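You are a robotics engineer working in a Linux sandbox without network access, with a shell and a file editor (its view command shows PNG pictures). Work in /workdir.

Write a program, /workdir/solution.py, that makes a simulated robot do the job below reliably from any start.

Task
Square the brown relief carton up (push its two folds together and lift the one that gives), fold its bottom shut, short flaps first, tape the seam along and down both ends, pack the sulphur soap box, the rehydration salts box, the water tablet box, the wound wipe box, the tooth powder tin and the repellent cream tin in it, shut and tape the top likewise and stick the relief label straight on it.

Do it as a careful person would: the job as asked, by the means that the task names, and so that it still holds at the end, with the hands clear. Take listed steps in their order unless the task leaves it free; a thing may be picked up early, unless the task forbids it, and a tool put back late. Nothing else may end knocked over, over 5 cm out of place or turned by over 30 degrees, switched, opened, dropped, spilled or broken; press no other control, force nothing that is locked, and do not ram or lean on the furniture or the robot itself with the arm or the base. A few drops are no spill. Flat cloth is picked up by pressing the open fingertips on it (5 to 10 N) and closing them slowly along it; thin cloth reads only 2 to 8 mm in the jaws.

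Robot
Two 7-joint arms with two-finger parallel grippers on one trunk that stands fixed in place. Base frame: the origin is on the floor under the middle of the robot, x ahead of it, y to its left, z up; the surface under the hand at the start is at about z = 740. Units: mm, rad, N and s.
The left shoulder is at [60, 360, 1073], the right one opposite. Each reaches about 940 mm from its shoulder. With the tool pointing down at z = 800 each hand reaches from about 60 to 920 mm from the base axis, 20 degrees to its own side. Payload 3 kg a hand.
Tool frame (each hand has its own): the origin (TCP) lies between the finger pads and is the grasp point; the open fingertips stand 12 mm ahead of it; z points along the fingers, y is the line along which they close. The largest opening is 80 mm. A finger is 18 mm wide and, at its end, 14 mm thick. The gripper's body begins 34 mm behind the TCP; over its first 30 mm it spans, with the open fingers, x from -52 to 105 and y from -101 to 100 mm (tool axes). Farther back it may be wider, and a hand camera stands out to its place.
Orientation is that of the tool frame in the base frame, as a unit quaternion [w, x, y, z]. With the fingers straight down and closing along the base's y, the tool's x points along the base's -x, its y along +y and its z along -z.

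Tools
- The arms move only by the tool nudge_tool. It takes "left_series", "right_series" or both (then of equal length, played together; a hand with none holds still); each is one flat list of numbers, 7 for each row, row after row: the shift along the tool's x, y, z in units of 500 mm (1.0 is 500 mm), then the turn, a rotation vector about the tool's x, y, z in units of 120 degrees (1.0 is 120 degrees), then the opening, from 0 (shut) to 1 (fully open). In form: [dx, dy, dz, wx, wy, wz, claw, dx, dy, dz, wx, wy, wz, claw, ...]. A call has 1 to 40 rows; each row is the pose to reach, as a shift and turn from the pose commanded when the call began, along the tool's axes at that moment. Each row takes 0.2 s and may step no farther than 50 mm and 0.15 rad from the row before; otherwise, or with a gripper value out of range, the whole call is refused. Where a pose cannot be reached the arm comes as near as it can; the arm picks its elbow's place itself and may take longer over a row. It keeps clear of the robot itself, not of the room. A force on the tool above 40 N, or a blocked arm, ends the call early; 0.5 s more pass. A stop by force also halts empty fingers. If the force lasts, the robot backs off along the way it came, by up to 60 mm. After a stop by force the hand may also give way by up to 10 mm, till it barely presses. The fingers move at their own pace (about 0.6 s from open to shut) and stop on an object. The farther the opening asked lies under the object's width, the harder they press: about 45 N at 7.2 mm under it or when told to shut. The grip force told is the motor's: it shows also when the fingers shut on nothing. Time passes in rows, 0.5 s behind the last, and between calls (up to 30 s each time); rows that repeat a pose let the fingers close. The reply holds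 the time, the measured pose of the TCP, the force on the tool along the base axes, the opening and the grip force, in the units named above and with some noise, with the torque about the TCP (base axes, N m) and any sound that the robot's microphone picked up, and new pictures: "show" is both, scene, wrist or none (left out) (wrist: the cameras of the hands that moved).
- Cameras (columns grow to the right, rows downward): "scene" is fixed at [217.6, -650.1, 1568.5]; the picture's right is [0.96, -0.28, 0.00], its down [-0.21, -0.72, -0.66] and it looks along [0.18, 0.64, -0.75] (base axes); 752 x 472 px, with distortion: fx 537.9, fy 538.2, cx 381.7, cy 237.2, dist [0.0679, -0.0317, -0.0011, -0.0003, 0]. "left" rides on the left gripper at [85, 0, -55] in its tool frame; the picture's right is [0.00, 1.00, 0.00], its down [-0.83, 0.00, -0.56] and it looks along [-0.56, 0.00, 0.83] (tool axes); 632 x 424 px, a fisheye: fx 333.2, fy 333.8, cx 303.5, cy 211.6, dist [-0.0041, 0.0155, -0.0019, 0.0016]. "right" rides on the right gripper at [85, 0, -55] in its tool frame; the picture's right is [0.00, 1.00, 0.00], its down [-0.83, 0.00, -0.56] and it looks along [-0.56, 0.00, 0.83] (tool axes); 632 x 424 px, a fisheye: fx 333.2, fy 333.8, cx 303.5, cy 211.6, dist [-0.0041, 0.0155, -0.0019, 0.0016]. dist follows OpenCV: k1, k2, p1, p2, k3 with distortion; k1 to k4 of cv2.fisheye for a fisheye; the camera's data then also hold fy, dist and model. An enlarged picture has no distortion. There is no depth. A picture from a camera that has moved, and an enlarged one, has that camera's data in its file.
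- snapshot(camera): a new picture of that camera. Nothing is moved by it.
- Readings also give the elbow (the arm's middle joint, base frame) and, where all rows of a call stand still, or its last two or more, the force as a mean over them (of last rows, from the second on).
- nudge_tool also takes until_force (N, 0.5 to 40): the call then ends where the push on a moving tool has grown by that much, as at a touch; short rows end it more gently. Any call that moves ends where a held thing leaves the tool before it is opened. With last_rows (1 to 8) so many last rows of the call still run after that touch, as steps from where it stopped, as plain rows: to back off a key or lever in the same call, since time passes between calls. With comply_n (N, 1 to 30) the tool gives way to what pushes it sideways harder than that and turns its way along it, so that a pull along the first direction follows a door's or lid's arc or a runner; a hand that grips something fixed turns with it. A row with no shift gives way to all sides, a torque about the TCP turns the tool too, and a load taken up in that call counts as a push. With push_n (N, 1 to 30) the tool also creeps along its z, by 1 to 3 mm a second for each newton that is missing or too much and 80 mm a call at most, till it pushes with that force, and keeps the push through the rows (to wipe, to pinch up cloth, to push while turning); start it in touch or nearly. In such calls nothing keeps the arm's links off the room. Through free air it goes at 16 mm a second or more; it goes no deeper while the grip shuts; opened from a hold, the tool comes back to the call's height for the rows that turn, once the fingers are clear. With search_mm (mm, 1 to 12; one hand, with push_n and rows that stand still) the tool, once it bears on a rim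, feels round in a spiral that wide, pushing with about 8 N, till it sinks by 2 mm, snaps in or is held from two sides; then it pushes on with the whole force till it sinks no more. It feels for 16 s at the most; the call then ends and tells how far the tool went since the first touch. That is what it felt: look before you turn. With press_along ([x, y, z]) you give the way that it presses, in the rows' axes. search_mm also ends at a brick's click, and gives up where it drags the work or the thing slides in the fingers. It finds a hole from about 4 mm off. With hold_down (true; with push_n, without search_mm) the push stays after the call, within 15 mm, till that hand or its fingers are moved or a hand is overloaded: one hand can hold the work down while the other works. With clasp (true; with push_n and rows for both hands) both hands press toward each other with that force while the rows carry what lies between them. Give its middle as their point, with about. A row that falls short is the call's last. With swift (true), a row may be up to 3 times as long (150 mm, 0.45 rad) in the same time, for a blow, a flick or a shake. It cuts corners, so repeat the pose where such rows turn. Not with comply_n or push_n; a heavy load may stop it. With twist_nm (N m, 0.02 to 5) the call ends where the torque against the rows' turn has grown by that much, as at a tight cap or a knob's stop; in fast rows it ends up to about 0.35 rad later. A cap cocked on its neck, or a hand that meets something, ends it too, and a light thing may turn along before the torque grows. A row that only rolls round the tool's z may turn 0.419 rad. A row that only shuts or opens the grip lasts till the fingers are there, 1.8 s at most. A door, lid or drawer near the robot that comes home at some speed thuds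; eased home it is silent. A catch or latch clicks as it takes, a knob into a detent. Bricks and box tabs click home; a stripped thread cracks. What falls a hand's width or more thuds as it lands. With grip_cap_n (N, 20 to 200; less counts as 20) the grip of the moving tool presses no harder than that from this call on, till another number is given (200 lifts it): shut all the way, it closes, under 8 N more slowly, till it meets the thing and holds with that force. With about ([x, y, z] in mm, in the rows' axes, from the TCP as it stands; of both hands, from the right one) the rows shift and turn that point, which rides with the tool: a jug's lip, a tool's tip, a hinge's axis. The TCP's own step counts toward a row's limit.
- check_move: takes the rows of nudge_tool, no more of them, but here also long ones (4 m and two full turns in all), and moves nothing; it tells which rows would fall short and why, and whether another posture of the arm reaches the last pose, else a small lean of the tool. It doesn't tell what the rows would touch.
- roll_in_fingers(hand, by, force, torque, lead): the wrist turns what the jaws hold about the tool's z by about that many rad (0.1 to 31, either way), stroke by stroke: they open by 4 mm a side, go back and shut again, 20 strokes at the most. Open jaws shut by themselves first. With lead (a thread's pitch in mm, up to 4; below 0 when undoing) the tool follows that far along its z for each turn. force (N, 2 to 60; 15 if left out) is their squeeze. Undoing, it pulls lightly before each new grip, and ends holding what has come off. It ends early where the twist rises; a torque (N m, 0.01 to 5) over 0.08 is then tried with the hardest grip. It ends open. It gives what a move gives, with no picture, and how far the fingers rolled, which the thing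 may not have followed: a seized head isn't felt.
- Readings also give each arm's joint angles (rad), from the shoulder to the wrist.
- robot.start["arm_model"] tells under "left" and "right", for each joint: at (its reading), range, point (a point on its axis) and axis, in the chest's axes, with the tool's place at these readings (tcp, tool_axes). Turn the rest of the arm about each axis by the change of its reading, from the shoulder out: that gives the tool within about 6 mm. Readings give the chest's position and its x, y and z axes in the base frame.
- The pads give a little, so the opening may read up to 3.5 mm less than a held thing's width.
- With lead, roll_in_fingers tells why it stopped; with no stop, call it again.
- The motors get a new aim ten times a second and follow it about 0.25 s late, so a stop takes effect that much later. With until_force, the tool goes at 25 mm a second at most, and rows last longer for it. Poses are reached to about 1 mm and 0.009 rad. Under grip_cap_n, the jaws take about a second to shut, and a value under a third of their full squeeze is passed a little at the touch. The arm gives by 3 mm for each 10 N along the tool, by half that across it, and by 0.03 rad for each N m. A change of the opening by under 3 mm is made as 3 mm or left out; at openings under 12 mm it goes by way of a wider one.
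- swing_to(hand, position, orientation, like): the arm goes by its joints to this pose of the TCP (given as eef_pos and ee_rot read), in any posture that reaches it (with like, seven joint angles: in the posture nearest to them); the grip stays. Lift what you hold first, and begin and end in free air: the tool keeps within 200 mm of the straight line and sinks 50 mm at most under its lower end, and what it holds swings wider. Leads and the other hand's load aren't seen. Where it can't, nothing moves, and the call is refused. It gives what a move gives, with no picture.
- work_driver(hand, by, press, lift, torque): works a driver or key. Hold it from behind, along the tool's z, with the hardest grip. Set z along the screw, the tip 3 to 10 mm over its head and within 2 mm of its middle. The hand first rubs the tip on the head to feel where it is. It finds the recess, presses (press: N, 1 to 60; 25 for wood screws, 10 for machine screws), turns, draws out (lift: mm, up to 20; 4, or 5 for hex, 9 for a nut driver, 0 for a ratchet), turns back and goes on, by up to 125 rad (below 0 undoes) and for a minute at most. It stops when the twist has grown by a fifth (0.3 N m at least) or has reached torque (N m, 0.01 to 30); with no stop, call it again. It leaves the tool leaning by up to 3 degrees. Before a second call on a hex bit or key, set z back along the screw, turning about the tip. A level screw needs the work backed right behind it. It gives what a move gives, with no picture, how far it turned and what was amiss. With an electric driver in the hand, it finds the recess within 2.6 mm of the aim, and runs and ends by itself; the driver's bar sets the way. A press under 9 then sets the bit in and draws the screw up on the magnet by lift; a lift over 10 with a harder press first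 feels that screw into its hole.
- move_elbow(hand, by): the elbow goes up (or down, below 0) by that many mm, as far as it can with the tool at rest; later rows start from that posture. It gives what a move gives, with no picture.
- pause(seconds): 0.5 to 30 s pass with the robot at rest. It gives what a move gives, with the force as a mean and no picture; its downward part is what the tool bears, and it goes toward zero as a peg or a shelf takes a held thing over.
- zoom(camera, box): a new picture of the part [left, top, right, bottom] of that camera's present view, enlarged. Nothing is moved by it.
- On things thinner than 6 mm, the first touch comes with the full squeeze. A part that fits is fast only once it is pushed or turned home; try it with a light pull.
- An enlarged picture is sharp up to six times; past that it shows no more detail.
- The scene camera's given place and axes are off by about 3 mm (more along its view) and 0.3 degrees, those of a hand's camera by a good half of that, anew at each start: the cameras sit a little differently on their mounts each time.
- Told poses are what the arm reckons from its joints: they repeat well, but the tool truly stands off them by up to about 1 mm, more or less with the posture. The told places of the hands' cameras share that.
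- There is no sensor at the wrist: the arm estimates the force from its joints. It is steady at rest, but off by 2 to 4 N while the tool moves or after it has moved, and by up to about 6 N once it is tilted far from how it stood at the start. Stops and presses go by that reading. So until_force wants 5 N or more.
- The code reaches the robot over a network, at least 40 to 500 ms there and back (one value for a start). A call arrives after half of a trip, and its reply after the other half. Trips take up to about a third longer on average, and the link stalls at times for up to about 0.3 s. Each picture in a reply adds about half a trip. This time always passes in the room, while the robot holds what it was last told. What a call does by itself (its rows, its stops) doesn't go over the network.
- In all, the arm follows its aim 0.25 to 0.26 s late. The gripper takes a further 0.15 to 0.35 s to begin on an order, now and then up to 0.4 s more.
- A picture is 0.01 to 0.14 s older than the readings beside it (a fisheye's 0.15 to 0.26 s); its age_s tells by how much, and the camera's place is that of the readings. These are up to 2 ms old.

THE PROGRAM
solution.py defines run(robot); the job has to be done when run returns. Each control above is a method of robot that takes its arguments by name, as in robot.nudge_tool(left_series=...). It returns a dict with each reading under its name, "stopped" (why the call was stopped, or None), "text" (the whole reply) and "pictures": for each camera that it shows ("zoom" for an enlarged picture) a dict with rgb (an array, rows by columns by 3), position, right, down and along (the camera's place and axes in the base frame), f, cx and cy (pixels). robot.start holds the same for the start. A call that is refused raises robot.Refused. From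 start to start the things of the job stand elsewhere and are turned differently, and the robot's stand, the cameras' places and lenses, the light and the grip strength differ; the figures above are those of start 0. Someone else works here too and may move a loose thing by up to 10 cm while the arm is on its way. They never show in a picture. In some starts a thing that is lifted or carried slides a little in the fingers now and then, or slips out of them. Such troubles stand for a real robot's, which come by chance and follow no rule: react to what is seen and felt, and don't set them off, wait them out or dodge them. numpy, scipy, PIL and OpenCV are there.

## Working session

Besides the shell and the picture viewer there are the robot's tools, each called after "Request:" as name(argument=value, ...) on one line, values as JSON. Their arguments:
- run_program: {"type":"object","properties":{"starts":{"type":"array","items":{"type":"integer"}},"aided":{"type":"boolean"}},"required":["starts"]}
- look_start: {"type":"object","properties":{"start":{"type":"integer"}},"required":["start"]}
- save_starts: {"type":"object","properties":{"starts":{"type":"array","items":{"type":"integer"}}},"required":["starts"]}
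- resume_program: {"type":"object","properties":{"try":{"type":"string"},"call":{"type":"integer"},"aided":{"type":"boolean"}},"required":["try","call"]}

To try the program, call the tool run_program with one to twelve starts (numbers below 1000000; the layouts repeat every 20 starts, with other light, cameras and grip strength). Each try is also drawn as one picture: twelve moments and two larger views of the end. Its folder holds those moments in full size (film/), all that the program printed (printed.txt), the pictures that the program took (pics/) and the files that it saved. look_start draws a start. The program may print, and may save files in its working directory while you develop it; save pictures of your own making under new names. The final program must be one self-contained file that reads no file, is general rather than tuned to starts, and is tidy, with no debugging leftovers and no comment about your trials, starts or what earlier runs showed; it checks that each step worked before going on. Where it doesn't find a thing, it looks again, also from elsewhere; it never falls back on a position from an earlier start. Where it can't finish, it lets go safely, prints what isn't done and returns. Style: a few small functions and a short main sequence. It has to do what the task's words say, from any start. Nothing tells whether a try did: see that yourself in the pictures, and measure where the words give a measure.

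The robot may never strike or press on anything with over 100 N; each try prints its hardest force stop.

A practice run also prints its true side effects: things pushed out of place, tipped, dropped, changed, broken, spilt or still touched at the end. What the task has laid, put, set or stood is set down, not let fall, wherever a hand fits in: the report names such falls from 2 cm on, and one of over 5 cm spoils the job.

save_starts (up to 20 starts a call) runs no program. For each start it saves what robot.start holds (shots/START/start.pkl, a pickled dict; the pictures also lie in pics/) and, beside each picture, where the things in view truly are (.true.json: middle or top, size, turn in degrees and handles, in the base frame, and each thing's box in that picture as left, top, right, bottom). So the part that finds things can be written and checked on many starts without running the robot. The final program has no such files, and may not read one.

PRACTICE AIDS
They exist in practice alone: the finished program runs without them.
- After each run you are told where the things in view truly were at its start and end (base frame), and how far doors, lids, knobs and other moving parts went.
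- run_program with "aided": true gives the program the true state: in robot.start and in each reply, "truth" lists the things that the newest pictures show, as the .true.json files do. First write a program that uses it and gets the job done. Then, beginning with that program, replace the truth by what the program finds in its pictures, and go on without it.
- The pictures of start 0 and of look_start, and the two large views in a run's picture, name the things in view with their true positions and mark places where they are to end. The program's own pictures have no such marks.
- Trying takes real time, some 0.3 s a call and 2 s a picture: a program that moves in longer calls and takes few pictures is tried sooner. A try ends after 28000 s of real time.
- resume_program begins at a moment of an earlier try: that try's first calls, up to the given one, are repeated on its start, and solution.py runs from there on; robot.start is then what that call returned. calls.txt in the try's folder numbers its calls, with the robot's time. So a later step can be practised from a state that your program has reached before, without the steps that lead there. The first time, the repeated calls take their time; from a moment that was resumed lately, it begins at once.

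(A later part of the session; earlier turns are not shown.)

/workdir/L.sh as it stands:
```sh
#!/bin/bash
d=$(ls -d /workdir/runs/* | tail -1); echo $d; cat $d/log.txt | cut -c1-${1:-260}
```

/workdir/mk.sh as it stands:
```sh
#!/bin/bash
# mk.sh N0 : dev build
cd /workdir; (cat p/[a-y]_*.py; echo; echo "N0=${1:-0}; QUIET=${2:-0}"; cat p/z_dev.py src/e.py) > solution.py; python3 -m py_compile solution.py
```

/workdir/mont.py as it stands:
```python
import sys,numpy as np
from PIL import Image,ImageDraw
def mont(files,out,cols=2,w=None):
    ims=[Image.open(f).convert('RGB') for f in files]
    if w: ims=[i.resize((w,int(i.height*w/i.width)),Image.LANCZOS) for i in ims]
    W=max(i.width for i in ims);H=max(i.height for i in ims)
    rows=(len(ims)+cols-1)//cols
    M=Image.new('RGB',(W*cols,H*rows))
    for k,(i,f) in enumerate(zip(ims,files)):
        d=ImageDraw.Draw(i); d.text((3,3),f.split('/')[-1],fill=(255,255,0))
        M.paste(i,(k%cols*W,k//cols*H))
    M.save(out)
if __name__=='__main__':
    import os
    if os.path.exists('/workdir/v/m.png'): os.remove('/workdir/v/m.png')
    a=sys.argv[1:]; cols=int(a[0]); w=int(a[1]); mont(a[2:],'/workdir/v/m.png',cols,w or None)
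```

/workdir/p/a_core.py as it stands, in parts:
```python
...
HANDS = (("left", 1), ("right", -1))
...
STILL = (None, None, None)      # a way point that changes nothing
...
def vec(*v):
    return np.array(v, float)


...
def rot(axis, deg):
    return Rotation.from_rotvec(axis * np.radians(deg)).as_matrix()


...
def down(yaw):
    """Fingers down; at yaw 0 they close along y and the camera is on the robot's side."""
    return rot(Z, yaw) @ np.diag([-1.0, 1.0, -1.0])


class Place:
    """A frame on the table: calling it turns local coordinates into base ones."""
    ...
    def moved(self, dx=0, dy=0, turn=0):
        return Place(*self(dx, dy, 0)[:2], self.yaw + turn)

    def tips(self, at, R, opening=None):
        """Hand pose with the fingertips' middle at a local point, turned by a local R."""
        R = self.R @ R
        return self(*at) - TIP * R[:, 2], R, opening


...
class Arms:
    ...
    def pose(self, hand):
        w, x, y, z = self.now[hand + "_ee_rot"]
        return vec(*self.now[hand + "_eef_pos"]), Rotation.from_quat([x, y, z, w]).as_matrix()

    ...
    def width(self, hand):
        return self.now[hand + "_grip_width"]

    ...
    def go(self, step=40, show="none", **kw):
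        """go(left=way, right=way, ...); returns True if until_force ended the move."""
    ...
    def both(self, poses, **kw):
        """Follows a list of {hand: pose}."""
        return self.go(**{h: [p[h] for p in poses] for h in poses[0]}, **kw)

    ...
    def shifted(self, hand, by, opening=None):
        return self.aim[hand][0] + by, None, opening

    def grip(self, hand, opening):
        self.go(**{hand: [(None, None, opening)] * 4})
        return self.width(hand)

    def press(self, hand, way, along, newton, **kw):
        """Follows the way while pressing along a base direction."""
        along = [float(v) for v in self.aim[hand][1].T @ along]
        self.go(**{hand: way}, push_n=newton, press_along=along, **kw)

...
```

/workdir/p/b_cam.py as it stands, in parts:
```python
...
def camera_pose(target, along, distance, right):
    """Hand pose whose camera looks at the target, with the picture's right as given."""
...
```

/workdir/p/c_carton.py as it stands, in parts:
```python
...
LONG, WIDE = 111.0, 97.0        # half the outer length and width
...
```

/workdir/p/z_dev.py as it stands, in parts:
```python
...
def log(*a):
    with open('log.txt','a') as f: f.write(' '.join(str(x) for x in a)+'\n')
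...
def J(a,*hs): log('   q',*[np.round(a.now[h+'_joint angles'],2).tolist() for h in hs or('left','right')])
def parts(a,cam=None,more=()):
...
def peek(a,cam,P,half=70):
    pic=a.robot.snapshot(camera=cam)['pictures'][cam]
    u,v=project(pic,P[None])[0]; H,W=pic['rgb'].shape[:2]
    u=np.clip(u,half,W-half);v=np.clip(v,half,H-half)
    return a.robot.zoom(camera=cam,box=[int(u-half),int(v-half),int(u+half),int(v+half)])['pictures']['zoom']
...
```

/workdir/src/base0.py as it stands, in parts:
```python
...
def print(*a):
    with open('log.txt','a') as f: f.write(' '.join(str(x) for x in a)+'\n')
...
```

Request:
resume_program(try="054_start8", call=256, aided=true)

```text
start 8: the program ran to its end; ended at 1019 s after 19 calls; force stops 0; side effects: relief label is still touched; picture: runs/055_start8/film.png
truly, at the start (base frame, mm): brown relief carton middle [403.0, -235.0, 742.0], turned -90.0 degrees; sulphur soap box middle [279.0, -74.0, 754.0], turned 87.0 degrees; brown relief carton inside top [363.0, -235.0, 838.0], turned -90.0 degrees; rehydration salts box middle [400.0, 62.0, 756.0], turned -102.0 degrees; water tablet box middle [271.0, 114.0, 752.0], turned 140.0 degrees; wound wipe box middle [604.0, 161.0, 755.0], turned -171.0 degrees; tooth powder tin middle [418.0, 173.0, 757.0], turned -168.0 degrees; repellent cream tin middle [504.0, 170.0, 754.0], turned 111.0 degrees; relief label middle [516.0, -34.0, 815.0], turned -90.0 degrees; carton leaflet middle [757.0, -330.0, 873.0], turned -90.0 degrees; label feeder middle [544.0, -34.0, 777.0], turned -90.0 degrees; brown relief carton back top flap middle [497.0, -425.0, 752.0], turned to 0.0 degrees (shut 90.0, open 0.0); brown relief carton left top flap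 middle [493.0, -220.0, 749.0], turned to 0.0 degrees (shut 90.0, open 0.0); brown relief carton right top flap middle [493.0, -440.0, 745.0], turned to -0.0 degrees (shut 90.0, open 0.0); brown relief carton front top flap middle [497.0, -235.0, 742.0], turned to 0.0 degrees (shut 90.0, open 0.0); brown relief carton back wall middle [403.0, -425.0, 752.0], turned to 178.0 degrees (shut 90.0, open 0.0)
truly, at the end (base frame, mm): brown relief carton middle [424.0, -204.0, 787.0], turned 29.0 degrees; relief label middle [508.0, -30.0, 855.0], turned -99.0 degrees; brown relief carton front top flap middle [447.0, -246.0, 833.0], turned to 90.2 degrees (shut 90.0, open 0.0); label feeder middle [544.0, -34.0, 777.0], turned -90.0 degrees; brown relief carton right top flap middle [523.0, -259.0, 829.0], turned to 90.0 degrees (shut 90.0, open 0.0); brown relief carton right wall middle [566.0, -237.0, 787.0], turned to 91.6 degrees (shut 90.0, open 0.0); brown relief carton back top flap middle [489.0, -334.0, 833.0], turned to 90.1 degrees (shut 90.0, open 0.0); brown relief carton left top flap middle [413.0, -322.0, 829.0], turned to 90.0 degrees (shut 90.0, open 0.0); brown relief carton left wall middle [370.0, -344.0, 787.0], turned to 91.6 degrees (shut 90.0, open 0.0); brown relief carton back wall middle [512.0, -377.0, 787.0], turned to 88.4 degrees (shut 90.0, open 0.0); carton leaflet middle [758.0, -330.0, 873.0], turned -90.0 degrees
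truly, parts that move: brown relief carton back top flap turns from 90 (shut) to 0 (open) degrees: 0 at the start, 0 to 90.2 on the way, 90.1 at the end; brown relief carton left top flap turns from 90 (shut) to 0 (open) degrees: 0 at the start, 0 to 90 on the way, 90 at the end; brown relief carton right top flap turns from 90 (shut) to 0 (open) degrees: -0 at the start, -0 to 90 on the way, 90 at the end; brown relief carton front top flap turns from 90 (shut) to 0 (open) degrees: 0 at the start, 0 to 90.3 on the way, 90.2 at the end; brown relief carton back wall turns from 90 (shut) to 0 (open) degrees: 178 at the start, 88.4 to 178 on the way, 88.4 at the end; brown relief carton left wall turns from 90 (shut) to 0 (open) degrees: 91.6 at the start, 91.6 to 91.6 on the way, 91.6 at the end; brown relief carton right wall turns from 90 (shut) to 0 (open) degrees: 91.6 at the start, 91.6 to 91.6 on the way, 91.6 at the end
```

```bash
cd /workdir; ./L.sh 200 | sed 's/T C.*relief label/label/'; python3 mont.py 3 450 $(ls $(ls -d runs/* | tail -1)/pics/*zoom.png | tail -6)
```

```text
/workdir/runs/055_start8
257[999] l[366,87,1001] F[1,0,-1] 
258[1004] r[475,-169,935] F[0,-1,1] 
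   q [0.11, -0.39, 0.62, 2.6, 0.29, 0.88, -1.84] [-0.15, -0.08, 0.5, 2.57, 0.87, 0.65, -1.93]
   label [516,-34,815] y-90 t0 [91,110,0] | rtf 90
261[1008] l[445,20,848] F[1,0,0] 
   q [-0.86, -1.23, 1.86, 2.52, 2.5, 0.85, -3.08] [-0.15, -0.08, 0.5, 2.57, 0.87, 0.65, -1.93]
   label [516,-34,815] y-90 t0 [91,110,0] | rtf 90 | rw 92
264[1011] l[467,-3,816] F[2,-1,1] 
   label [516,-34,815] y-90 t0 [91,110,0] | rtf 90 | rw 92
267[1014] l[468,-3,824] F[0,-1,19] w10.5 
   label [517,-34,820] y-90 t0 [91,110,0] | rtf 90 | rw 92
270[1016] l[469,-3,840] F[5,-3,7] w0.3 
   label [512,-30,835] y-85 t34 [91,110,0] | rtf 90 | rw 92
273[1018] l[467,-2,888] F[0,1,1] w0.3 
   label [508,-30,855] y-99 t36 [91,110,0] | rtf 90 | rw 92
```

View /workdir/v/m.png

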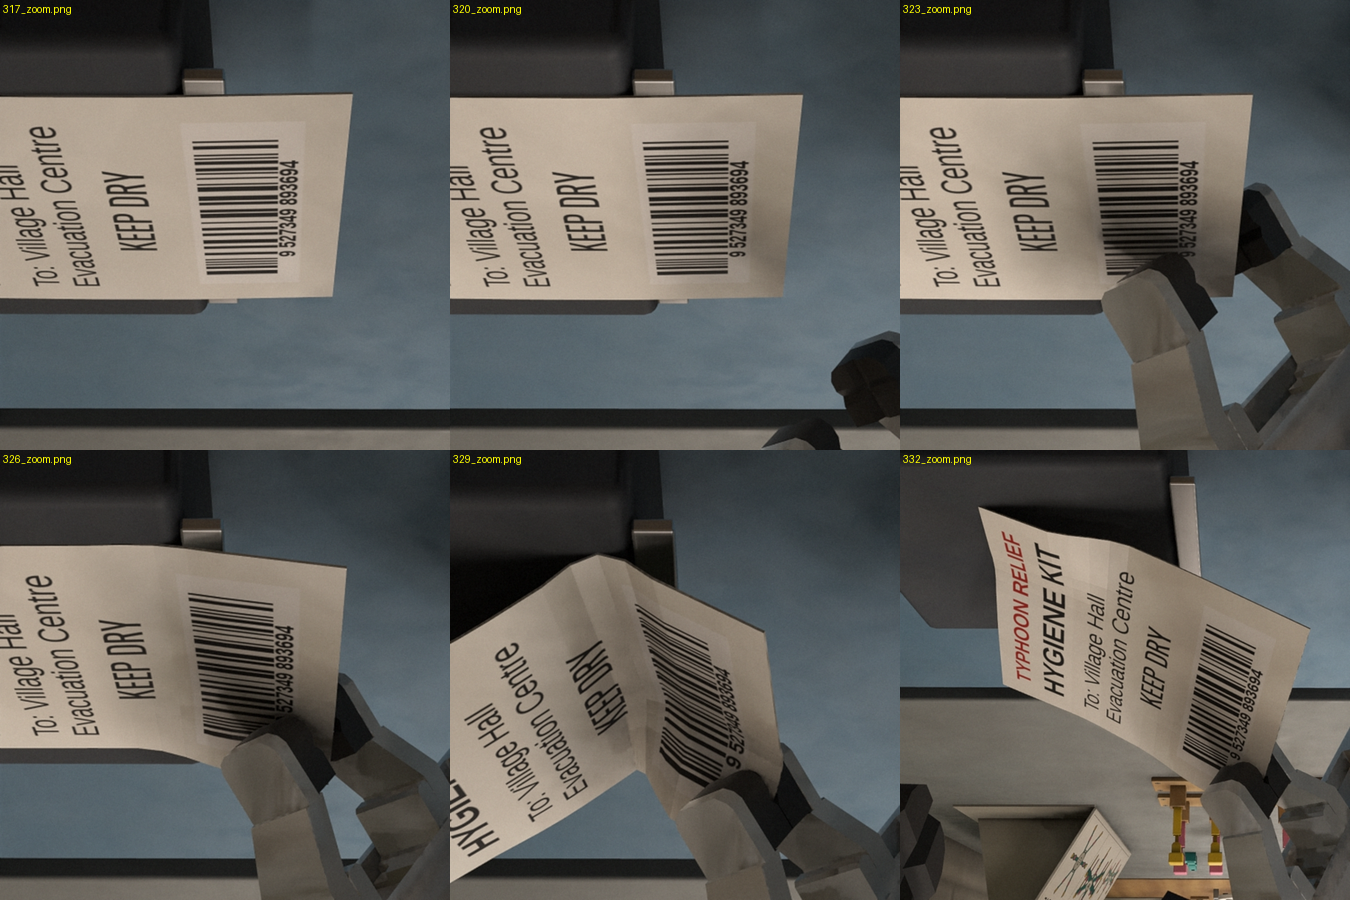

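```bash
cd /workdir; cat > p/f_label.py <<'E'


# ---------------------------------------------------------------- label

def pinch(label, x, z, pitch, opening=None):
    """Left hand pose at the label's near end, one finger above it and one below."""
    return label.tips((x, 0, z), rot(Y, pitch - 90) @ down(-90), opening)


def turn_shut_carton(arms, box, by):
    """A fingertip on each long wall turns the carton clockwise."""
    def pushers(turn, gap, z):
        b = box.moved(turn=turn)
        return {h: b.tips((s * 75, s * (WIDE + 9 + gap), z), rot(X, -s * 10) @ down(-s * 90), 0) for h, s in HANDS}
    arms.both([pushers(0, 25, 220), pushers(0, 12, 68)])
    arms.both([pushers(t, 0, 68) for t in np.linspace(0, by, 15)], step=10)
    arms.both([pushers(by, 12, 68), pushers(by, 25, 220)])
E
cat > src/e.py <<'E'
def main(a):
    box=Place(470,-287,29); lab=Place(516,-34,0)
    def see(P=lab(-30,0,75),h=60): peek(a,'right',P,h); parts(a,more=['relief label'])
    turn_shut_carton(a,box,-55); J(a); parts(a,'scene')
    a.go(left=lab.tips((-100,0,250),down(-90),44))
    a.go(right=[camera_pose(lab(-40,0,75),vec(0,1,-.55),290,-X)])
    a.go(left=[pinch(lab,-80,150,40),pinch(lab,-60,84,40)]); J(a)
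    a.go(left=[pinch(lab,-38,84,40)],step=8); see()
    a.grip('left',0); see()
    a.go(left=[pinch(lab,-35,105,40)],step=5); see()
    a.go(left=[pinch(lab,-25,135,40)],step=5); see(lab(-10,0,110),90)
    a.go(left=[pinch(lab,-25,190,40)],step=8); see(lab(10,0,150),90); J(a)
    a.go(left=[pinch(lab,-25,190,25)],step=8); see(lab(10,0,150),90); J(a)
E
./mk.sh 256
```

```text
(no output)
```

Request:
resume_program(try="054_start8", call=256, aided=true)

```text
start 8: the program ran to its end; ended at 1031 s after 26 calls; force stops 0; side effects: relief label is still touched; picture: runs/056_start8/film.png
truly, at the start (base frame, mm): brown relief carton middle [403.0, -235.0, 742.0], turned -90.0 degrees; sulphur soap box middle [279.0, -74.0, 754.0], turned 87.0 degrees; brown relief carton inside top [363.0, -235.0, 838.0], turned -90.0 degrees; rehydration salts box middle [400.0, 62.0, 756.0], turned -102.0 degrees; water tablet box middle [271.0, 114.0, 752.0], turned 140.0 degrees; wound wipe box middle [604.0, 161.0, 755.0], turned -171.0 degrees; tooth powder tin middle [418.0, 173.0, 757.0], turned -168.0 degrees; repellent cream tin middle [504.0, 170.0, 754.0], turned 111.0 degrees; relief label middle [516.0, -34.0, 815.0], turned -90.0 degrees; carton leaflet middle [757.0, -330.0, 873.0], turned -90.0 degrees; label feeder middle [544.0, -34.0, 777.0], turned -90.0 degrees; brown relief carton back top flap middle [497.0, -425.0, 752.0], turned to 0.0 degrees (shut 90.0, open 0.0); brown relief carton left top flap middle [493.0, -220.0, 749.0], turned to 0.0 degrees (shut 90.0, open 0.0); brown relief carton right top flap middle [493.0, -440.0, 745.0], turned to -0.0 degrees (shut 90.0, open 0.0); brown relief carton front top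 flap middle [497.0, -235.0, 742.0], turned to 0.0 degrees (shut 90.0, open 0.0); brown relief carton back wall middle [403.0, -425.0, 752.0], turned to 178.0 degrees (shut 90.0, open 0.0)
truly, at the end (base frame, mm): brown relief carton middle [490.0, -188.0, 787.0], turned -27.0 degrees; brown relief carton inside top [446.0, -275.0, 748.0], turned -27.0 degrees; relief label middle [525.0, -33.0, 904.0], turned -90.0 degrees; brown relief carton front top flap middle [469.0, -231.0, 833.0], turned to 90.2 degrees (shut 90.0, open 0.0); brown relief carton left top flap middle [387.0, -246.0, 829.0], turned to 90.0 degrees (shut 90.0, open 0.0); brown relief carton right top flap middle [501.0, -301.0, 829.0], turned to 90.0 degrees (shut 90.0, open 0.0); label feeder middle [544.0, -34.0, 777.0], turned -90.0 degrees; brown relief carton back top flap middle [419.0, -315.0, 833.0], turned to 90.1 degrees (shut 90.0, open 0.0); brown relief carton left wall middle [344.0, -222.0, 787.0], turned to 91.6 degrees (shut 90.0, open 0.0); brown relief carton right wall middle [543.0, -324.0, 787.0], turned to 91.6 degrees (shut 90.0, open 0.0); brown relief carton back wall middle [397.0, -358.0, 787.0], turned to 88.4 degrees (shut 90.0, open 0.0); brown relief carton back bottom flap middle [419.0, -315.0, 742.0], turned to 90.0 degrees (shut 90.0, open 0.0); carton leaflet middle [758.0, -330.0, 873.0], turned -90.0 degrees
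truly, parts that move: brown relief carton back top flap turns from 90 (shut) to 0 (open) degrees: 0 at the start, 0 to 90.1 on the way, 90.1 at the end; brown relief carton left top flap turns from 90 (shut) to 0 (open) degrees: 0 at the start, 0 to 90 on the way, 90 at the end; brown relief carton right top flap turns from 90 (shut) to 0 (open) degrees: -0 at the start, -0 to 90 on the way, 90 at the end; brown relief carton front top flap turns from 90 (shut) to 0 (open) degrees: 0 at the start, 0 to 90.2 on the way, 90.2 at the end; brown relief carton back wall turns from 90 (shut) to 0 (open) degrees: 178 at the start, 88.4 to 178 on the way, 88.4 at the end; brown relief carton right wall turns from 90 (shut) to 0 (open) degrees: 91.6 at the start, 91.6 to 91.6 on the way, 91.6 at the end; brown relief carton left wall turns from 90 (shut) to 0 (open) degrees: 91.6 at the start, 91.6 to 91.6 on the way, 91.6 at the end; brown relief carton back bottom flap turns from 90 (shut) to 0 (open) degrees: 90 at the start, 90 to 90 on the way, 90 at the end
```

```bash
cd /workdir; ./L.sh 200 | sed 's/T C.*relief label/label/'; python3 mont.py 3 400 $(ls $(ls -d runs/* | tail -1)/pics/*zoom.png | tail -6)
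```

```text
/workdir/runs/056_start8
257[1000] l[469,-131,971] F[1,2,1] w0.0 r[464,-452,975] F[1,0,0] w0.0 
258[1002] l[478,-144,820] F[0,1,-2] w0.0 r[462,-428,820] F[1,0,0] w0.0 
259[1006] l[585,-222,820] F[0,0,-1] w0.0 r[355,-351,820] F[0,0,-2] w0.0 
260[1008] l[596,-199,971] F[2,0,-1] w0.0 r[344,-374,971] F[1,-1,-1] w0.0 
   q [0.34, 0.95, 0.73, 1.1, -0.44, 1.2, -1.06] [-0.75, -0.94, 0.72, 2.99, 0.84, 1.1, -1.84]
   T C[490,-188,787] y-27 t90 | ftf 90 | kbf 90 | ktf 90 | kw 88 | ltf 90 | lw 92 | rtf 90 | rw 92
262[1011] l[416,-32,1001] F[3,-1,0] 
263[1013] r[475,-187,946] F[0,0,0] 
264[1016] l[447,-33,831] F[0,0,1] 
   q [0.24, 0.51, 0.68, 2.31, -1.93, 0.92, 0.91] [-0.78, -0.22, 1.07, 2.57, 0.98, 0.8, -2.03]
265[1017] l[469,-33,832] F[0,1,0] 
   label [516,-34,815] y-90 t0 [91,110,0] | rtf 90 | rw 92
268[1020] l[469,-33,837] F[-2,3,13] w0.6 
   label [520,-34,826] y-90 t0 [91,110,0] | rtf 90 | rw 92
271[1022] l[472,-33,852] F[1,0,-1] w0.3 
   label [522,-33,834] y-90 t18 [91,110,0] | rtf 90 | rw 92
274[1025] l[482,-33,883] F[1,-1,-1] w0.3 
   label [525,-33,849] y-90 t39 [91,110,0] | rtf 90 | rw 92
277[1028] l[482,-33,938] F[2,1,0] w0.3 
   label [519,-34,897] y-90 t50 [91,110,0] | rtf 90 | rw 92
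   q [0.14, 0.25, 0.72, 2.3, -1.69, 0.74, 0.65] [-0.78, -0.22, 1.07, 2.57, 0.98, 0.8, -2.03]
280[1030] l[480,-32,935] F[-1,0,0] w0.3 
   label [525,-33,904] y-90 t37 [91,110,0] | rtf 90 | rw 92
   q [0.24, 0.29, 0.7, 2.35, -1.95, 1.0, 0.9] [-0.78, -0.22, 1.07, 2.57, 0.98, 0.8, -2.03]
```

View /workdir/v/m.png

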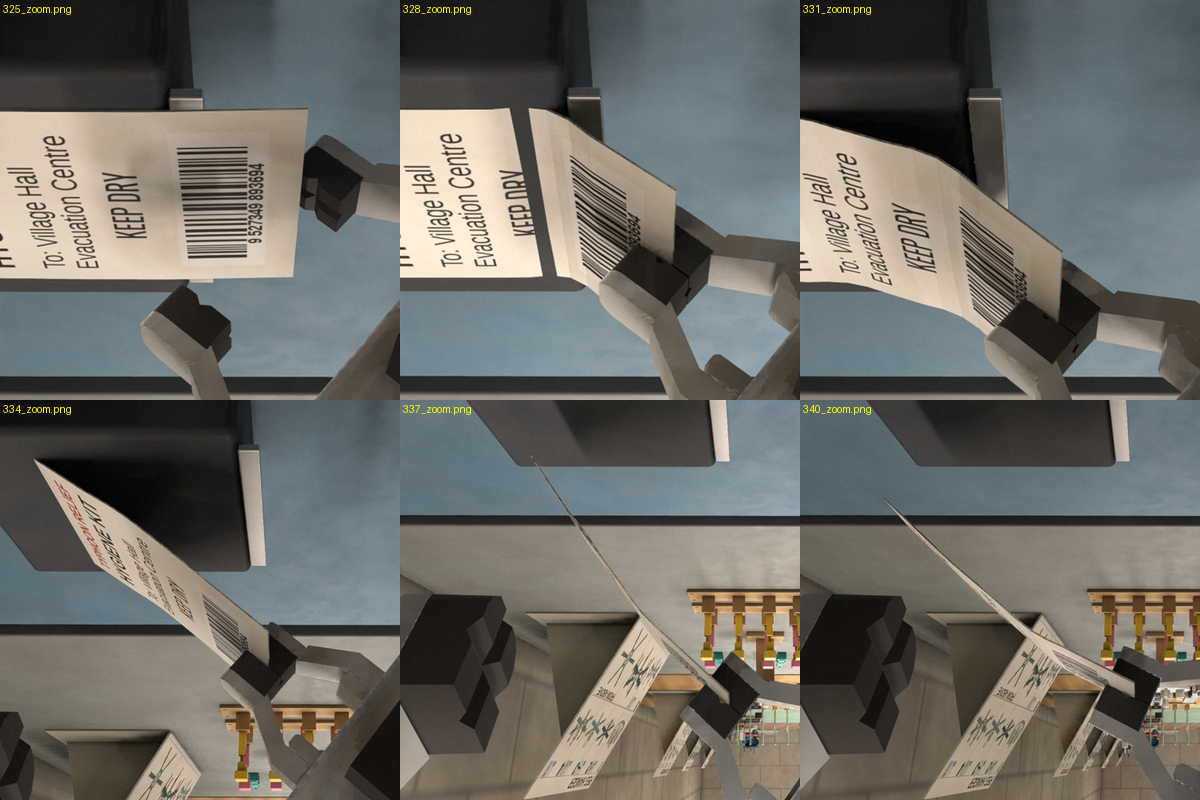

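```bash
cd /workdir; cat > src/e.py <<'E'
def main(a):
    box=Place(446,-275,-27); lab=box.moved(0,46); top=96.5
    def see(P=lab(0,0,110),h=75): peek(a,'scene',P,h); parts(a,more=['relief label'])
    a.go(right=box.tips((60,-260,280),down(180),50))
    a.go(left=[pinch(lab,-6,top+130,42),pinch(lab,-6,top+85,42)]); J(a); see()
    a.go(left=[pinch(lab,-6,top+72,42)],step=4); see()
    a.go(left=[pinch(lab,-20,top+52,42),pinch(lab,-31,top+28,42)],step=4); see()
    a.go(right=[lab.tips((38,-60,top+130),down(180)),lab.tips((38,0,top+30),down(180))]); J(a)
    a.go(right=lab.tips((38,0,top+4),down(180)),step=8)
    a.press('right',[STILL]*8,-Z,8,hold_down=True); see()
    a.grip('left',20)
    a.go(left=[pinch(lab,-60,top+42,42)],step=3); see()
    a.go(left=[pinch(lab,-110,top+110,42)]); 
    a.press('right',[a.shifted('right',lab.R@vec(-84,0,0))],-Z,8,step=6)
    a.go(right=[a.shifted('right',Z*60),box.tips((60,-260,280),down(180))]); see()
E
./mk.sh 282
```

```text
(no output)
```

Request:
resume_program(try="056_start8", call=280, aided=true)

```text
start 8: the program ran to its end; ended at 1047 s after 12 calls; force stops 1, the hardest at 40 N; side effects: relief label is still touched; picture: runs/057_start8/film.png
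truly, at the start (base frame, mm): brown relief carton middle [403.0, -235.0, 742.0], turned -90.0 degrees; sulphur soap box middle [279.0, -74.0, 754.0], turned 87.0 degrees; brown relief carton inside top [363.0, -235.0, 838.0], turned -90.0 degrees; rehydration salts box middle [400.0, 62.0, 756.0], turned -102.0 degrees; water tablet box middle [271.0, 114.0, 752.0], turned 140.0 degrees; wound wipe box middle [604.0, 161.0, 755.0], turned -171.0 degrees; tooth powder tin middle [418.0, 173.0, 757.0], turned -168.0 degrees; repellent cream tin middle [504.0, 170.0, 754.0], turned 111.0 degrees; relief label middle [516.0, -34.0, 815.0], turned -90.0 degrees; carton leaflet middle [757.0, -330.0, 873.0], turned -90.0 degrees; label feeder middle [544.0, -34.0, 777.0], turned -90.0 degrees; brown relief carton back top flap middle [497.0, -425.0, 752.0], turned to 0.0 degrees (shut 90.0, open 0.0); brown relief carton left top flap middle [493.0, -220.0, 749.0], turned to 0.0 degrees (shut 90.0, open 0.0); brown relief carton right top flap middle [493.0, -440.0, 745.0], turned to -0.0 degrees (shut 90.0, open 0.0); brown relief carton front top flap middle [497.0, -235.0, 742.0], turned to 0.0 degrees (shut 90.0, open 0.0); brown relief carton back wall middle [403.0, -425.0, 752.0], turned to 178.0 degrees (shut 90.0, open 0.0)
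truly, at the end (base frame, mm): brown relief carton middle [495.0, -182.0, 787.0], turned -26.0 degrees; relief label middle [481.0, -229.0, 849.0], turned -115.0 degrees; brown relief carton front top flap middle [474.0, -225.0, 833.0], turned to 90.2 degrees (shut 90.0, open 0.0); brown relief carton left top flap middle [393.0, -241.0, 829.0], turned to 89.9 degrees (shut 90.0, open 0.0); brown relief carton right top flap middle [508.0, -294.0, 829.0], turned to 89.9 degrees (shut 90.0, open 0.0); brown relief carton back top flap middle [427.0, -310.0, 833.0], turned to 90.0 degrees (shut 90.0, open 0.0); brown relief carton left wall middle [350.0, -218.0, 787.0], turned to 91.6 degrees (shut 90.0, open 0.0); brown relief carton right wall middle [551.0, -317.0, 787.0], turned to 91.6 degrees (shut 90.0, open 0.0); brown relief carton back bottom flap middle [427.0, -310.0, 742.0], turned to 90.0 degrees (shut 90.0, open 0.0); brown relief carton back wall middle [406.0, -353.0, 787.0], turned to 88.4 degrees (shut 90.0, open 0.0); label feeder middle [544.0, -34.0, 777.0], turned -90.0 degrees; carton leaflet middle [758.0, -330.0, 873.0], turned -90.0 degrees
truly, parts that move: brown relief carton back top flap turns from 90 (shut) to 0 (open) degrees: 0 at the start, 0 to 90.1 on the way, 90 at the end; brown relief carton left top flap turns from 90 (shut) to 0 (open) degrees: 0 at the start, 0 to 90 on the way, 89.9 at the end; brown relief carton right top flap turns from 90 (shut) to 0 (open) degrees: -0 at the start, -0 to 90 on the way, 89.9 at the end; brown relief carton front top flap turns from 90 (shut) to 0 (open) degrees: 0 at the start, 0 to 90.2 on the way, 90.2 at the end; brown relief carton back wall turns from 90 (shut) to 0 (open) degrees: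 178 at the start, 88.4 to 178 on the way, 88.4 at the end; brown relief carton right wall turns from 90 (shut) to 0 (open) degrees: 91.6 at the start, 91.6 to 91.6 on the way, 91.6 at the end; brown relief carton left wall turns from 90 (shut) to 0 (open) degrees: 91.6 at the start, 91.6 to 91.6 on the way, 91.6 at the end; brown relief carton back bottom flap turns from 90 (shut) to 0 (open) degrees: 90 at the start, 90 to 90 on the way, 90 at the end
```

```bash
cd /workdir; ./L.sh 200 | sed 's/ | .*relief label/ label/'; python3 mont.py 3 450 $(ls $(ls -d runs/* | tail -1)/pics/*zoom.png | tail -6)
```

```text
/workdir/runs/057_start8
283[1033] r[381,-534,1031] F[2,1,-2] 
284[1035] l[454,-228,930] F[1,0,1] w0.3 
   q [0.34, 0.64, 0.75, 1.88, -1.82, 0.68, 0.31] [-0.95, -0.57, 0.45, 2.69, 0.28, 1.0, -3.4]
   T C[490,-188,787] y-27 t90 label [485,-245,889] y-117 t51 [91,110,0] | rtf 90 | rw 92
287[1038] l[454,-228,917] F[2,0,2] w0.3 
   T C[490,-188,787] y-27 t90 label [486,-245,876] y-117 t50 [91,110,0] | rtf 90 | rw 92
290[1042] l[432,-217,872] F[2,-1,0] w0.3 
   T C[490,-189,787] y-27 t90 label [476,-240,854] y-117 t17 [91,110,0] | rtf 90 | rw 92
293[1046] r[498,-270,908] F[0,-1,0] in row 10 (right hand): the force on the tool passed its limit at 40 N (the readings are from after th
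TROUBLE stopped in row 10 (right hand): the force on the tool passed its limit at 40 N (the readings are from after the stop) (hand on the other arm); the commanded pose is now the measured one
```

View /workdir/v/m.png

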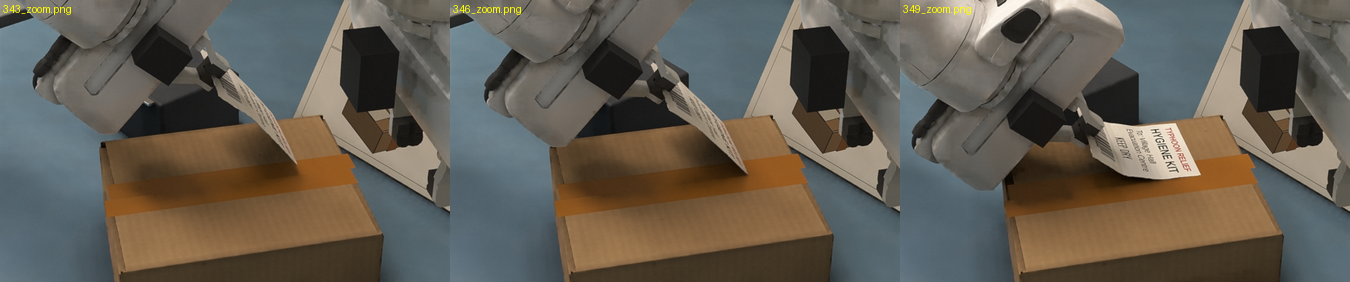

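```bash
cd /workdir; cat > src/e.py <<'E'
def main(a):
    box=Place(446,-275,-27); lab=box.moved(0,46); top=96.5
    def see(P=lab(0,0,110),h=60): peek(a,'scene',P,h); parts(a,more=['relief label'])
    R=rot(Y,28)@down(180); a.aim['right']=(*a.pose('right'),50)
    a.go(right=[lab.tips((70,-60,top+130),R),lab.tips((40,0,top+30),R)]); J(a)
    a.go(right=lab.tips((38,0,top+8),R),step=8)
    a.press('right',[STILL]*8,-Z,8,hold_down=True); see()
    a.grip('left',20); see()
    a.go(left=[pinch(lab,-60,top+42,42)],step=3); see()
    a.go(left=[pinch(lab,-110,top+110,42),pinch(lab.moved(0,100),-110,top+160,42)]); see()
    a.press('right',[a.shifted('right',lab.R@vec(-88,0,0))],-Z,8,step=6); see()
    a.go(right=[a.shifted('right',Z*60),box.tips((60,-260,280),down(180))]); see()
E
./mk.sh 290; sed -n '288,293p' runs/057_start8/calls.txt
```

```text
288 1042.5 s nudge_tool
289 1042.7 s snapshot
290 1043.1 s zoom
291 1046.0 s nudge_tool
292 1046.3 s snapshot
```

Request:
resume_program(try="057_start8", call=288, aided=true)

```text
start 8: the program ran to its end; ended at 1069 s after 20 calls; force stops 0; side effects: none; picture: runs/058_start8/film.png
truly, at the start (base frame, mm): brown relief carton middle [403.0, -235.0, 742.0], turned -90.0 degrees; sulphur soap box middle [279.0, -74.0, 754.0], turned 87.0 degrees; brown relief carton inside top [363.0, -235.0, 838.0], turned -90.0 degrees; rehydration salts box middle [400.0, 62.0, 756.0], turned -102.0 degrees; water tablet box middle [271.0, 114.0, 752.0], turned 140.0 degrees; wound wipe box middle [604.0, 161.0, 755.0], turned -171.0 degrees; tooth powder tin middle [418.0, 173.0, 757.0], turned -168.0 degrees; repellent cream tin middle [504.0, 170.0, 754.0], turned 111.0 degrees; relief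 label middle [516.0, -34.0, 815.0], turned -90.0 degrees; carton leaflet middle [757.0, -330.0, 873.0], turned -90.0 degrees; label feeder middle [544.0, -34.0, 777.0], turned -90.0 degrees; brown relief carton back top flap middle [497.0, -425.0, 752.0], turned to 0.0 degrees (shut 90.0, open 0.0); brown relief carton left top flap middle [493.0, -220.0, 749.0], turned to 0.0 degrees (shut 90.0, open 0.0); brown relief carton right top flap middle [493.0, -440.0, 745.0], turned to -0.0 degrees (shut 90.0, open 0.0); brown relief carton front top flap middle [497.0, -235.0, 742.0], turned to 0.0 degrees (shut 90.0, open 0.0); brown relief carton back wall middle [403.0, -425.0, 752.0], turned to 178.0 degrees (shut 90.0, open 0.0)
truly, at the end (base frame, mm): brown relief carton middle [414.0, -150.0, 787.0], turned -27.0 degrees; relief label middle [395.0, -199.0, 835.0], turned -117.0 degrees; brown relief carton front top flap middle [392.0, -193.0, 833.0], turned to 90.2 degrees (shut 90.0, open 0.0); brown relief carton left top flap middle [310.0, -208.0, 829.0], turned to 89.9 degrees (shut 90.0, open 0.0); brown relief carton right top flap middle [425.0, -263.0, 829.0], turned to 89.9 degrees (shut 90.0, open 0.0); brown relief carton back top flap middle [343.0, -277.0, 833.0], turned to 89.9 degrees (shut 90.0, open 0.0); label feeder middle [544.0, -34.0, 777.0], turned -90.0 degrees; brown relief carton left wall middle [268.0, -185.0, 787.0], turned to 91.6 degrees (shut 90.0, open 0.0); brown relief carton right wall middle [467.0, -286.0, 787.0], turned to 91.6 degrees (shut 90.0, open 0.0); brown relief carton back wall middle [321.0, -320.0, 787.0], turned to 88.4 degrees (shut 90.0, open 0.0); brown relief carton back bottom flap middle [343.0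, -277.0, 742.0], turned to 90.0 degrees (shut 90.0, open 0.0); red tape gun middle [431.0, -787.0, 767.0], turned 37.0 degrees
truly, parts that move: brown relief carton back top flap turns from 90 (shut) to 0 (open) degrees: 0 at the start, 0 to 90.1 on the way, 89.9 at the end; brown relief carton left top flap turns from 90 (shut) to 0 (open) degrees: 0 at the start, 0 to 90 on the way, 89.9 at the end; brown relief carton right top flap turns from 90 (shut) to 0 (open) degrees: -0 at the start, -0 to 90 on the way, 89.9 at the end; brown relief carton front top flap turns from 90 (shut) to 0 (open) degrees: 0 at the start, 0 to 90.2 on the way, 90.2 at the end; brown relief carton back wall turns from 90 (shut) to 0 (open) degrees: 178 at the start, 88.4 to 178 on the way, 88.4 at the end; brown relief carton left wall turns from 90 (shut) to 0 (open) degrees: 91.6 at the start, 91.6 to 91.6 on the way, 91.6 at the end; brown relief carton right wall turns from 90 (shut) to 0 (open) degrees: 91.6 at the start, 91.6 to 91.6 on the way, 91.6 at the end; brown relief carton back bottom flap turns from 90 (shut) to 0 (open) degrees: 90 at the start, 90 to 90 on the way, 90 at the end
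```

```bash
cd /workdir; ./L.sh 200 | sed 's/ | .*relief label/ label/'; python3 mont.py 3 450 $(ls $(ls -d runs/* | tail -1)/pics/*zoom.png | tail -6)
```

```text
/workdir/runs/058_start8
291[1045] r[508,-254,878] F[1,-1,2] 
   q [0.38, 0.7, 0.71, 1.93, -1.96, 0.71, 0.47] [-0.68, 0.39, 0.83, 2.24, 0.0, 1.03, -2.51]
292[1047] r[506,-254,856] F[1,0,2] 
293[1049] r[507,-253,850] F[-1,0,8] 
   T C[490,-189,787] y-27 t90 label [475,-240,854] y-117 t21 [91,110,0] | rtf 90 | rw 92
296[1052] l[432,-217,873] F[2,1,1] 
   T C[490,-189,787] y-27 t90 label [473,-239,849] y-117 t17 [91,110,0] | rtf 90 | rw 92
299[1056] l[405,-203,887] F[1,0,0] 
   T C[490,-189,787] y-27 t90 label [471,-238,835] y-117 t1 [91,110,0] | rtf 90 | rw 92
302[1059] l[408,-90,1004] F[1,-2,0] 
   T C[490,-189,787] y-27 t90 label [471,-238,835] y-117 t0 [91,110,0] | rtf 90 | rw 92
305[1064] r[430,-214,850] F[4,0,6] 
   T C[414,-150,787] y-27 t90 label [395,-199,835] y-117 t0 [91,110,0] | rtf 90 | rw 92
308[1068] r[382,-534,1032] F[1,0,-1] 
   T C[414,-150,787] y-27 t90 label [395,-199,835] y-117 t0 [91,110,0] | rtf 90 | rw 92
```

View /workdir/v/m.png

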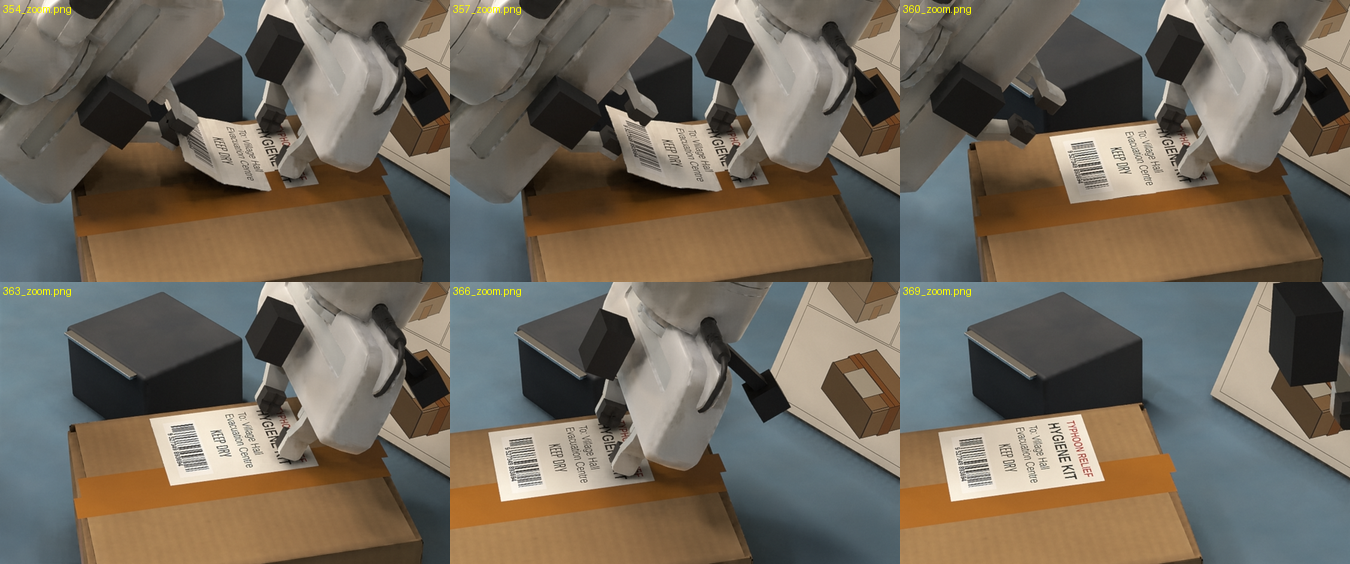

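```bash
cd /workdir; ls runs/058_start8/film | tr '\n' ' '; python3 - <<'E'
from PIL import Image, ImageDraw
import glob
fs=[sorted(glob.glob(f'runs/{r}_start8/film/*.png')) for r in('054','056','057','058')]
sel=[fs[0][-1],fs[1][2],fs[1][5],fs[1][-1],fs[2][-1],fs[3][-1]]
W=Image.new('RGB',(3*500,2*314))
for i,f in enumerate(sel):
    im=Image.open(f).convert('RGB').resize((500,314)); ImageDraw.Draw(im).text((2,2),f[5:],fill='yellow'); W.paste(im,(i%3*500,i//3*314))
W.save('v/m.png')
E
```

```text
00_1029s.png 01_1049s.png 02_1049s.png 03_1052s.png 04_1056s.png 05_1056s.png 06_1059s.png 07_1059s.png 08_1064s.png 09_1068s.png 10_1068s.png 11_1069s.png 
```

View /workdir/v/m.png

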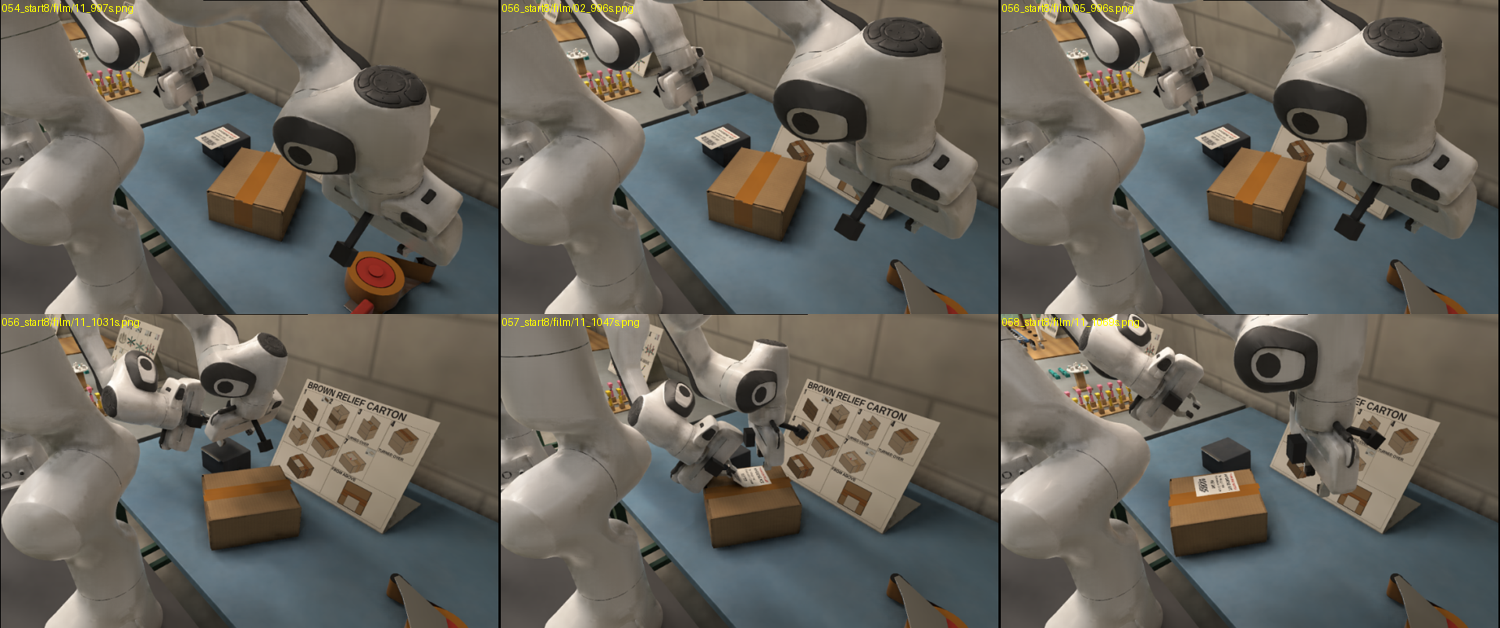

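```bash
cd /workdir; paste <(sed -n '218,256p' runs/054_start8/calls.txt | awk '{print $1,$2}') <(sed -n '218,256p' runs/056_start8/calls.txt | awk '{print $2}') | awk '{printf "%s:%.1f ", $1, $3-$2}'; echo; python3 - <<'E'
import json,glob
for r in('054','056'):
    for f in sorted(glob.glob(f'runs/{r}_start8/pics/*.json'))[:2]: print(f)
E
ls runs/056_start8/pics | head -20 | tr '\n' ' '; head -c 600 runs/056_start8/printed.txt
```

```text
218:0.0 219:0.0 220:0.0 221:0.0 222:0.0 223:0.0 224:0.0 225:0.0 226:0.0 227:0.0 228:0.0 229:0.0 230:0.0 231:0.0 232:0.0 233:0.0 234:0.0 235:0.0 236:0.0 237:0.0 238:0.0 239:0.0 240:0.0 241:0.0 242:0.0 243:0.0 244:0.0 245:0.0 246:0.0 247:0.0 248:0.0 249:0.0 250:0.0 251:0.0 252:0.0 253:0.0 254:0.0 255:0.0 256:-0.1 
runs/054_start8/pics/277_scene.json
runs/054_start8/pics/280_scene.json
runs/056_start8/pics/314_scene.json
runs/056_start8/pics/319_scene.json
314_scene.json 314_scene.png 319_scene.json 319_scene.png 324_right.json 324_right.png 325_zoom.json 325_zoom.png 327_right.json 327_right.png 328_zoom.json 328_zoom.png 330_right.json 330_right.png 331_zoom.json 331_zoom.png 333_right.json 333_right.png 334_zoom.json 334_zoom.png 
```

```bash
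cd /workdir; cp src/e.py src/e8.py; python3 - <<'E'
from PIL import Image, ImageDraw
import glob
sel=['runs/054_start8/pics/312_scene.png',sorted(glob.glob('runs/055_start8/film/*.png'))[0],'runs/056_start8/pics/314_scene.png']
sel=[s if glob.glob(s) else sorted(glob.glob('runs/054_start8/pics/*scene.png'))[-1] for s in sel]
W=Image.new('RGB',(3*500,314))
for i,f in enumerate(sel):
    im=Image.open(f).convert('RGB').resize((500,314)); ImageDraw.Draw(im).text((2,2),f[5:],fill='yellow'); W.paste(im,(i%3*500,i//3*314))
W.save('v/m.png')
E
cat > src/e.py <<'E'
def main(a):
    log(a.now['right_eef_pos'],a.now['right_force'],a.now['right_torque'],a.width('right'),a.now['right_grip_force'],a.now['text'][-300:]); parts(a,'scene',more=['gun'])
E
./mk.sh 247
```

```text
(no output)
```

Request:
resume_program(try="054_start8", call=249, aided=true)

```text
start 8: the program ran to its end; ended at 983 s after 1 calls; force stops 0; side effects: relief gun is still touched; picture: runs/059_start8/film.png
truly, at the start (base frame, mm): brown relief carton middle [403.0, -235.0, 742.0], turned -90.0 degrees; sulphur soap box middle [279.0, -74.0, 754.0], turned 87.0 degrees; brown relief carton inside top [363.0, -235.0, 838.0], turned -90.0 degrees; rehydration salts box middle [400.0, 62.0, 756.0], turned -102.0 degrees; water tablet box middle [271.0, 114.0, 752.0], turned 140.0 degrees; wound wipe box middle [604.0, 161.0, 755.0], turned -171.0 degrees; tooth powder tin middle [418.0, 173.0, 757.0], turned -168.0 degrees; repellent cream tin middle [504.0, 170.0, 754.0], turned 111.0 degrees; relief label middle [516.0, -34.0, 815.0], turned -90.0 degrees; carton leaflet middle [757.0, -330.0, 873.0], turned -90.0 degrees; label feeder middle [544.0, -34.0, 777.0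], turned -90.0 degrees; brown relief carton back top flap middle [497.0, -425.0, 752.0], turned to 0.0 degrees (shut 90.0, open 0.0); brown relief carton left top flap middle [493.0, -220.0, 749.0], turned to 0.0 degrees (shut 90.0, open 0.0); brown relief carton right top flap middle [493.0, -440.0, 745.0], turned to -0.0 degrees (shut 90.0, open 0.0); brown relief carton front top flap middle [497.0, -235.0, 742.0], turned to 0.0 degrees (shut 90.0, open 0.0); brown relief carton back wall middle [403.0, -425.0, 752.0], turned to 178.0 degrees (shut 90.0, open 0.0)
truly, at the end (base frame, mm): brown relief carton middle [424.0, -204.0, 787.0], turned 29.0 degrees; relief label middle [516.0, -34.0, 815.0], turned -90.0 degrees; red tape gun middle [335.0, -358.0, 1014.0], turned 27.0 degrees; brown relief carton front top flap middle [447.0, -246.0, 833.0], turned to 90.2 degrees (shut 90.0, open 0.0); label feeder middle [544.0, -34.0, 777.0], turned -90.0 degrees; brown relief carton right top flap middle [523.0, -259.0, 829.0], turned to 90.0 degrees (shut 90.0, open 0.0); brown relief carton left top flap middle [413.0, -322.0, 829.0], turned to 90.0 degrees (shut 90.0, open 0.0); brown relief carton left wall middle [370.0, -344.0, 787.0], turned to 91.6 degrees (shut 90.0, open 0.0); brown relief carton back top flap middle [489.0, -334.0, 833.0], turned to 90.1 degrees (shut 90.0, open 0.0); brown relief carton back wall middle [512.0, -377.0, 787.0], turned to 88.4 degrees (shut 90.0, open 0.0); carton leaflet middle [758.0, -330.0, 873.0], turned -90.0 degrees
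truly, parts that move: brown relief carton back top flap turns from 90 (shut) to 0 (open) degrees: 0 at the start, 0 to 90.2 on the way, 90.1 at the end; brown relief carton left top flap turns from 90 (shut) to 0 (open) degrees: 0 at the start, 0 to 90 on the way, 90 at the end; brown relief carton right top flap turns from 90 (shut) to 0 (open) degrees: -0 at the start, -0 to 90 on the way, 90 at the end; brown relief carton front top flap turns from 90 (shut) to 0 (open) degrees: 0 at the start, 0 to 90.3 on the way, 90.2 at the end; brown relief carton back wall turns from 90 (shut) to 0 (open) degrees: 178 at the start, 88.4 to 178 on the way, 88.4 at the end; brown relief carton left wall turns from 90 (shut) to 0 (open) degrees: 91.6 at the start, 91.6 to 91.6 on the way, 91.6 at the end
```

```bash
cd /workdir; ./L.sh 200
```

```text
/workdir/runs/059_start8
[309.0, -373.9, 1050.9] [0.8, 0.9, -2.0] [-0.02, 0.31, 0.24] 22.0 29.8 e: 29.8
right_joint angles: [-0.878, -0.239, 0.276, 2.578, 0.628, 1.976, 0.031]
right_elbow: [79.0, -348.1, 1398.9]
left joints allow a turn about the tool's z of: [4.189, -2.269]
chest position: [0.5, -0.1, 1073.0]
chest axes: [[1.0, 0.0001, -0.0004], [-0.0001, 1.0, 0.0001], [0.0004, -0.0001, 1.0]]
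   T C[424,-204,787] y29 t90 | ftf 90 | ktf 90 | kw 88 | ltf 90 | lw 92 | red tape gun [336,-358,1014] y27 t90  | rtf 90
```

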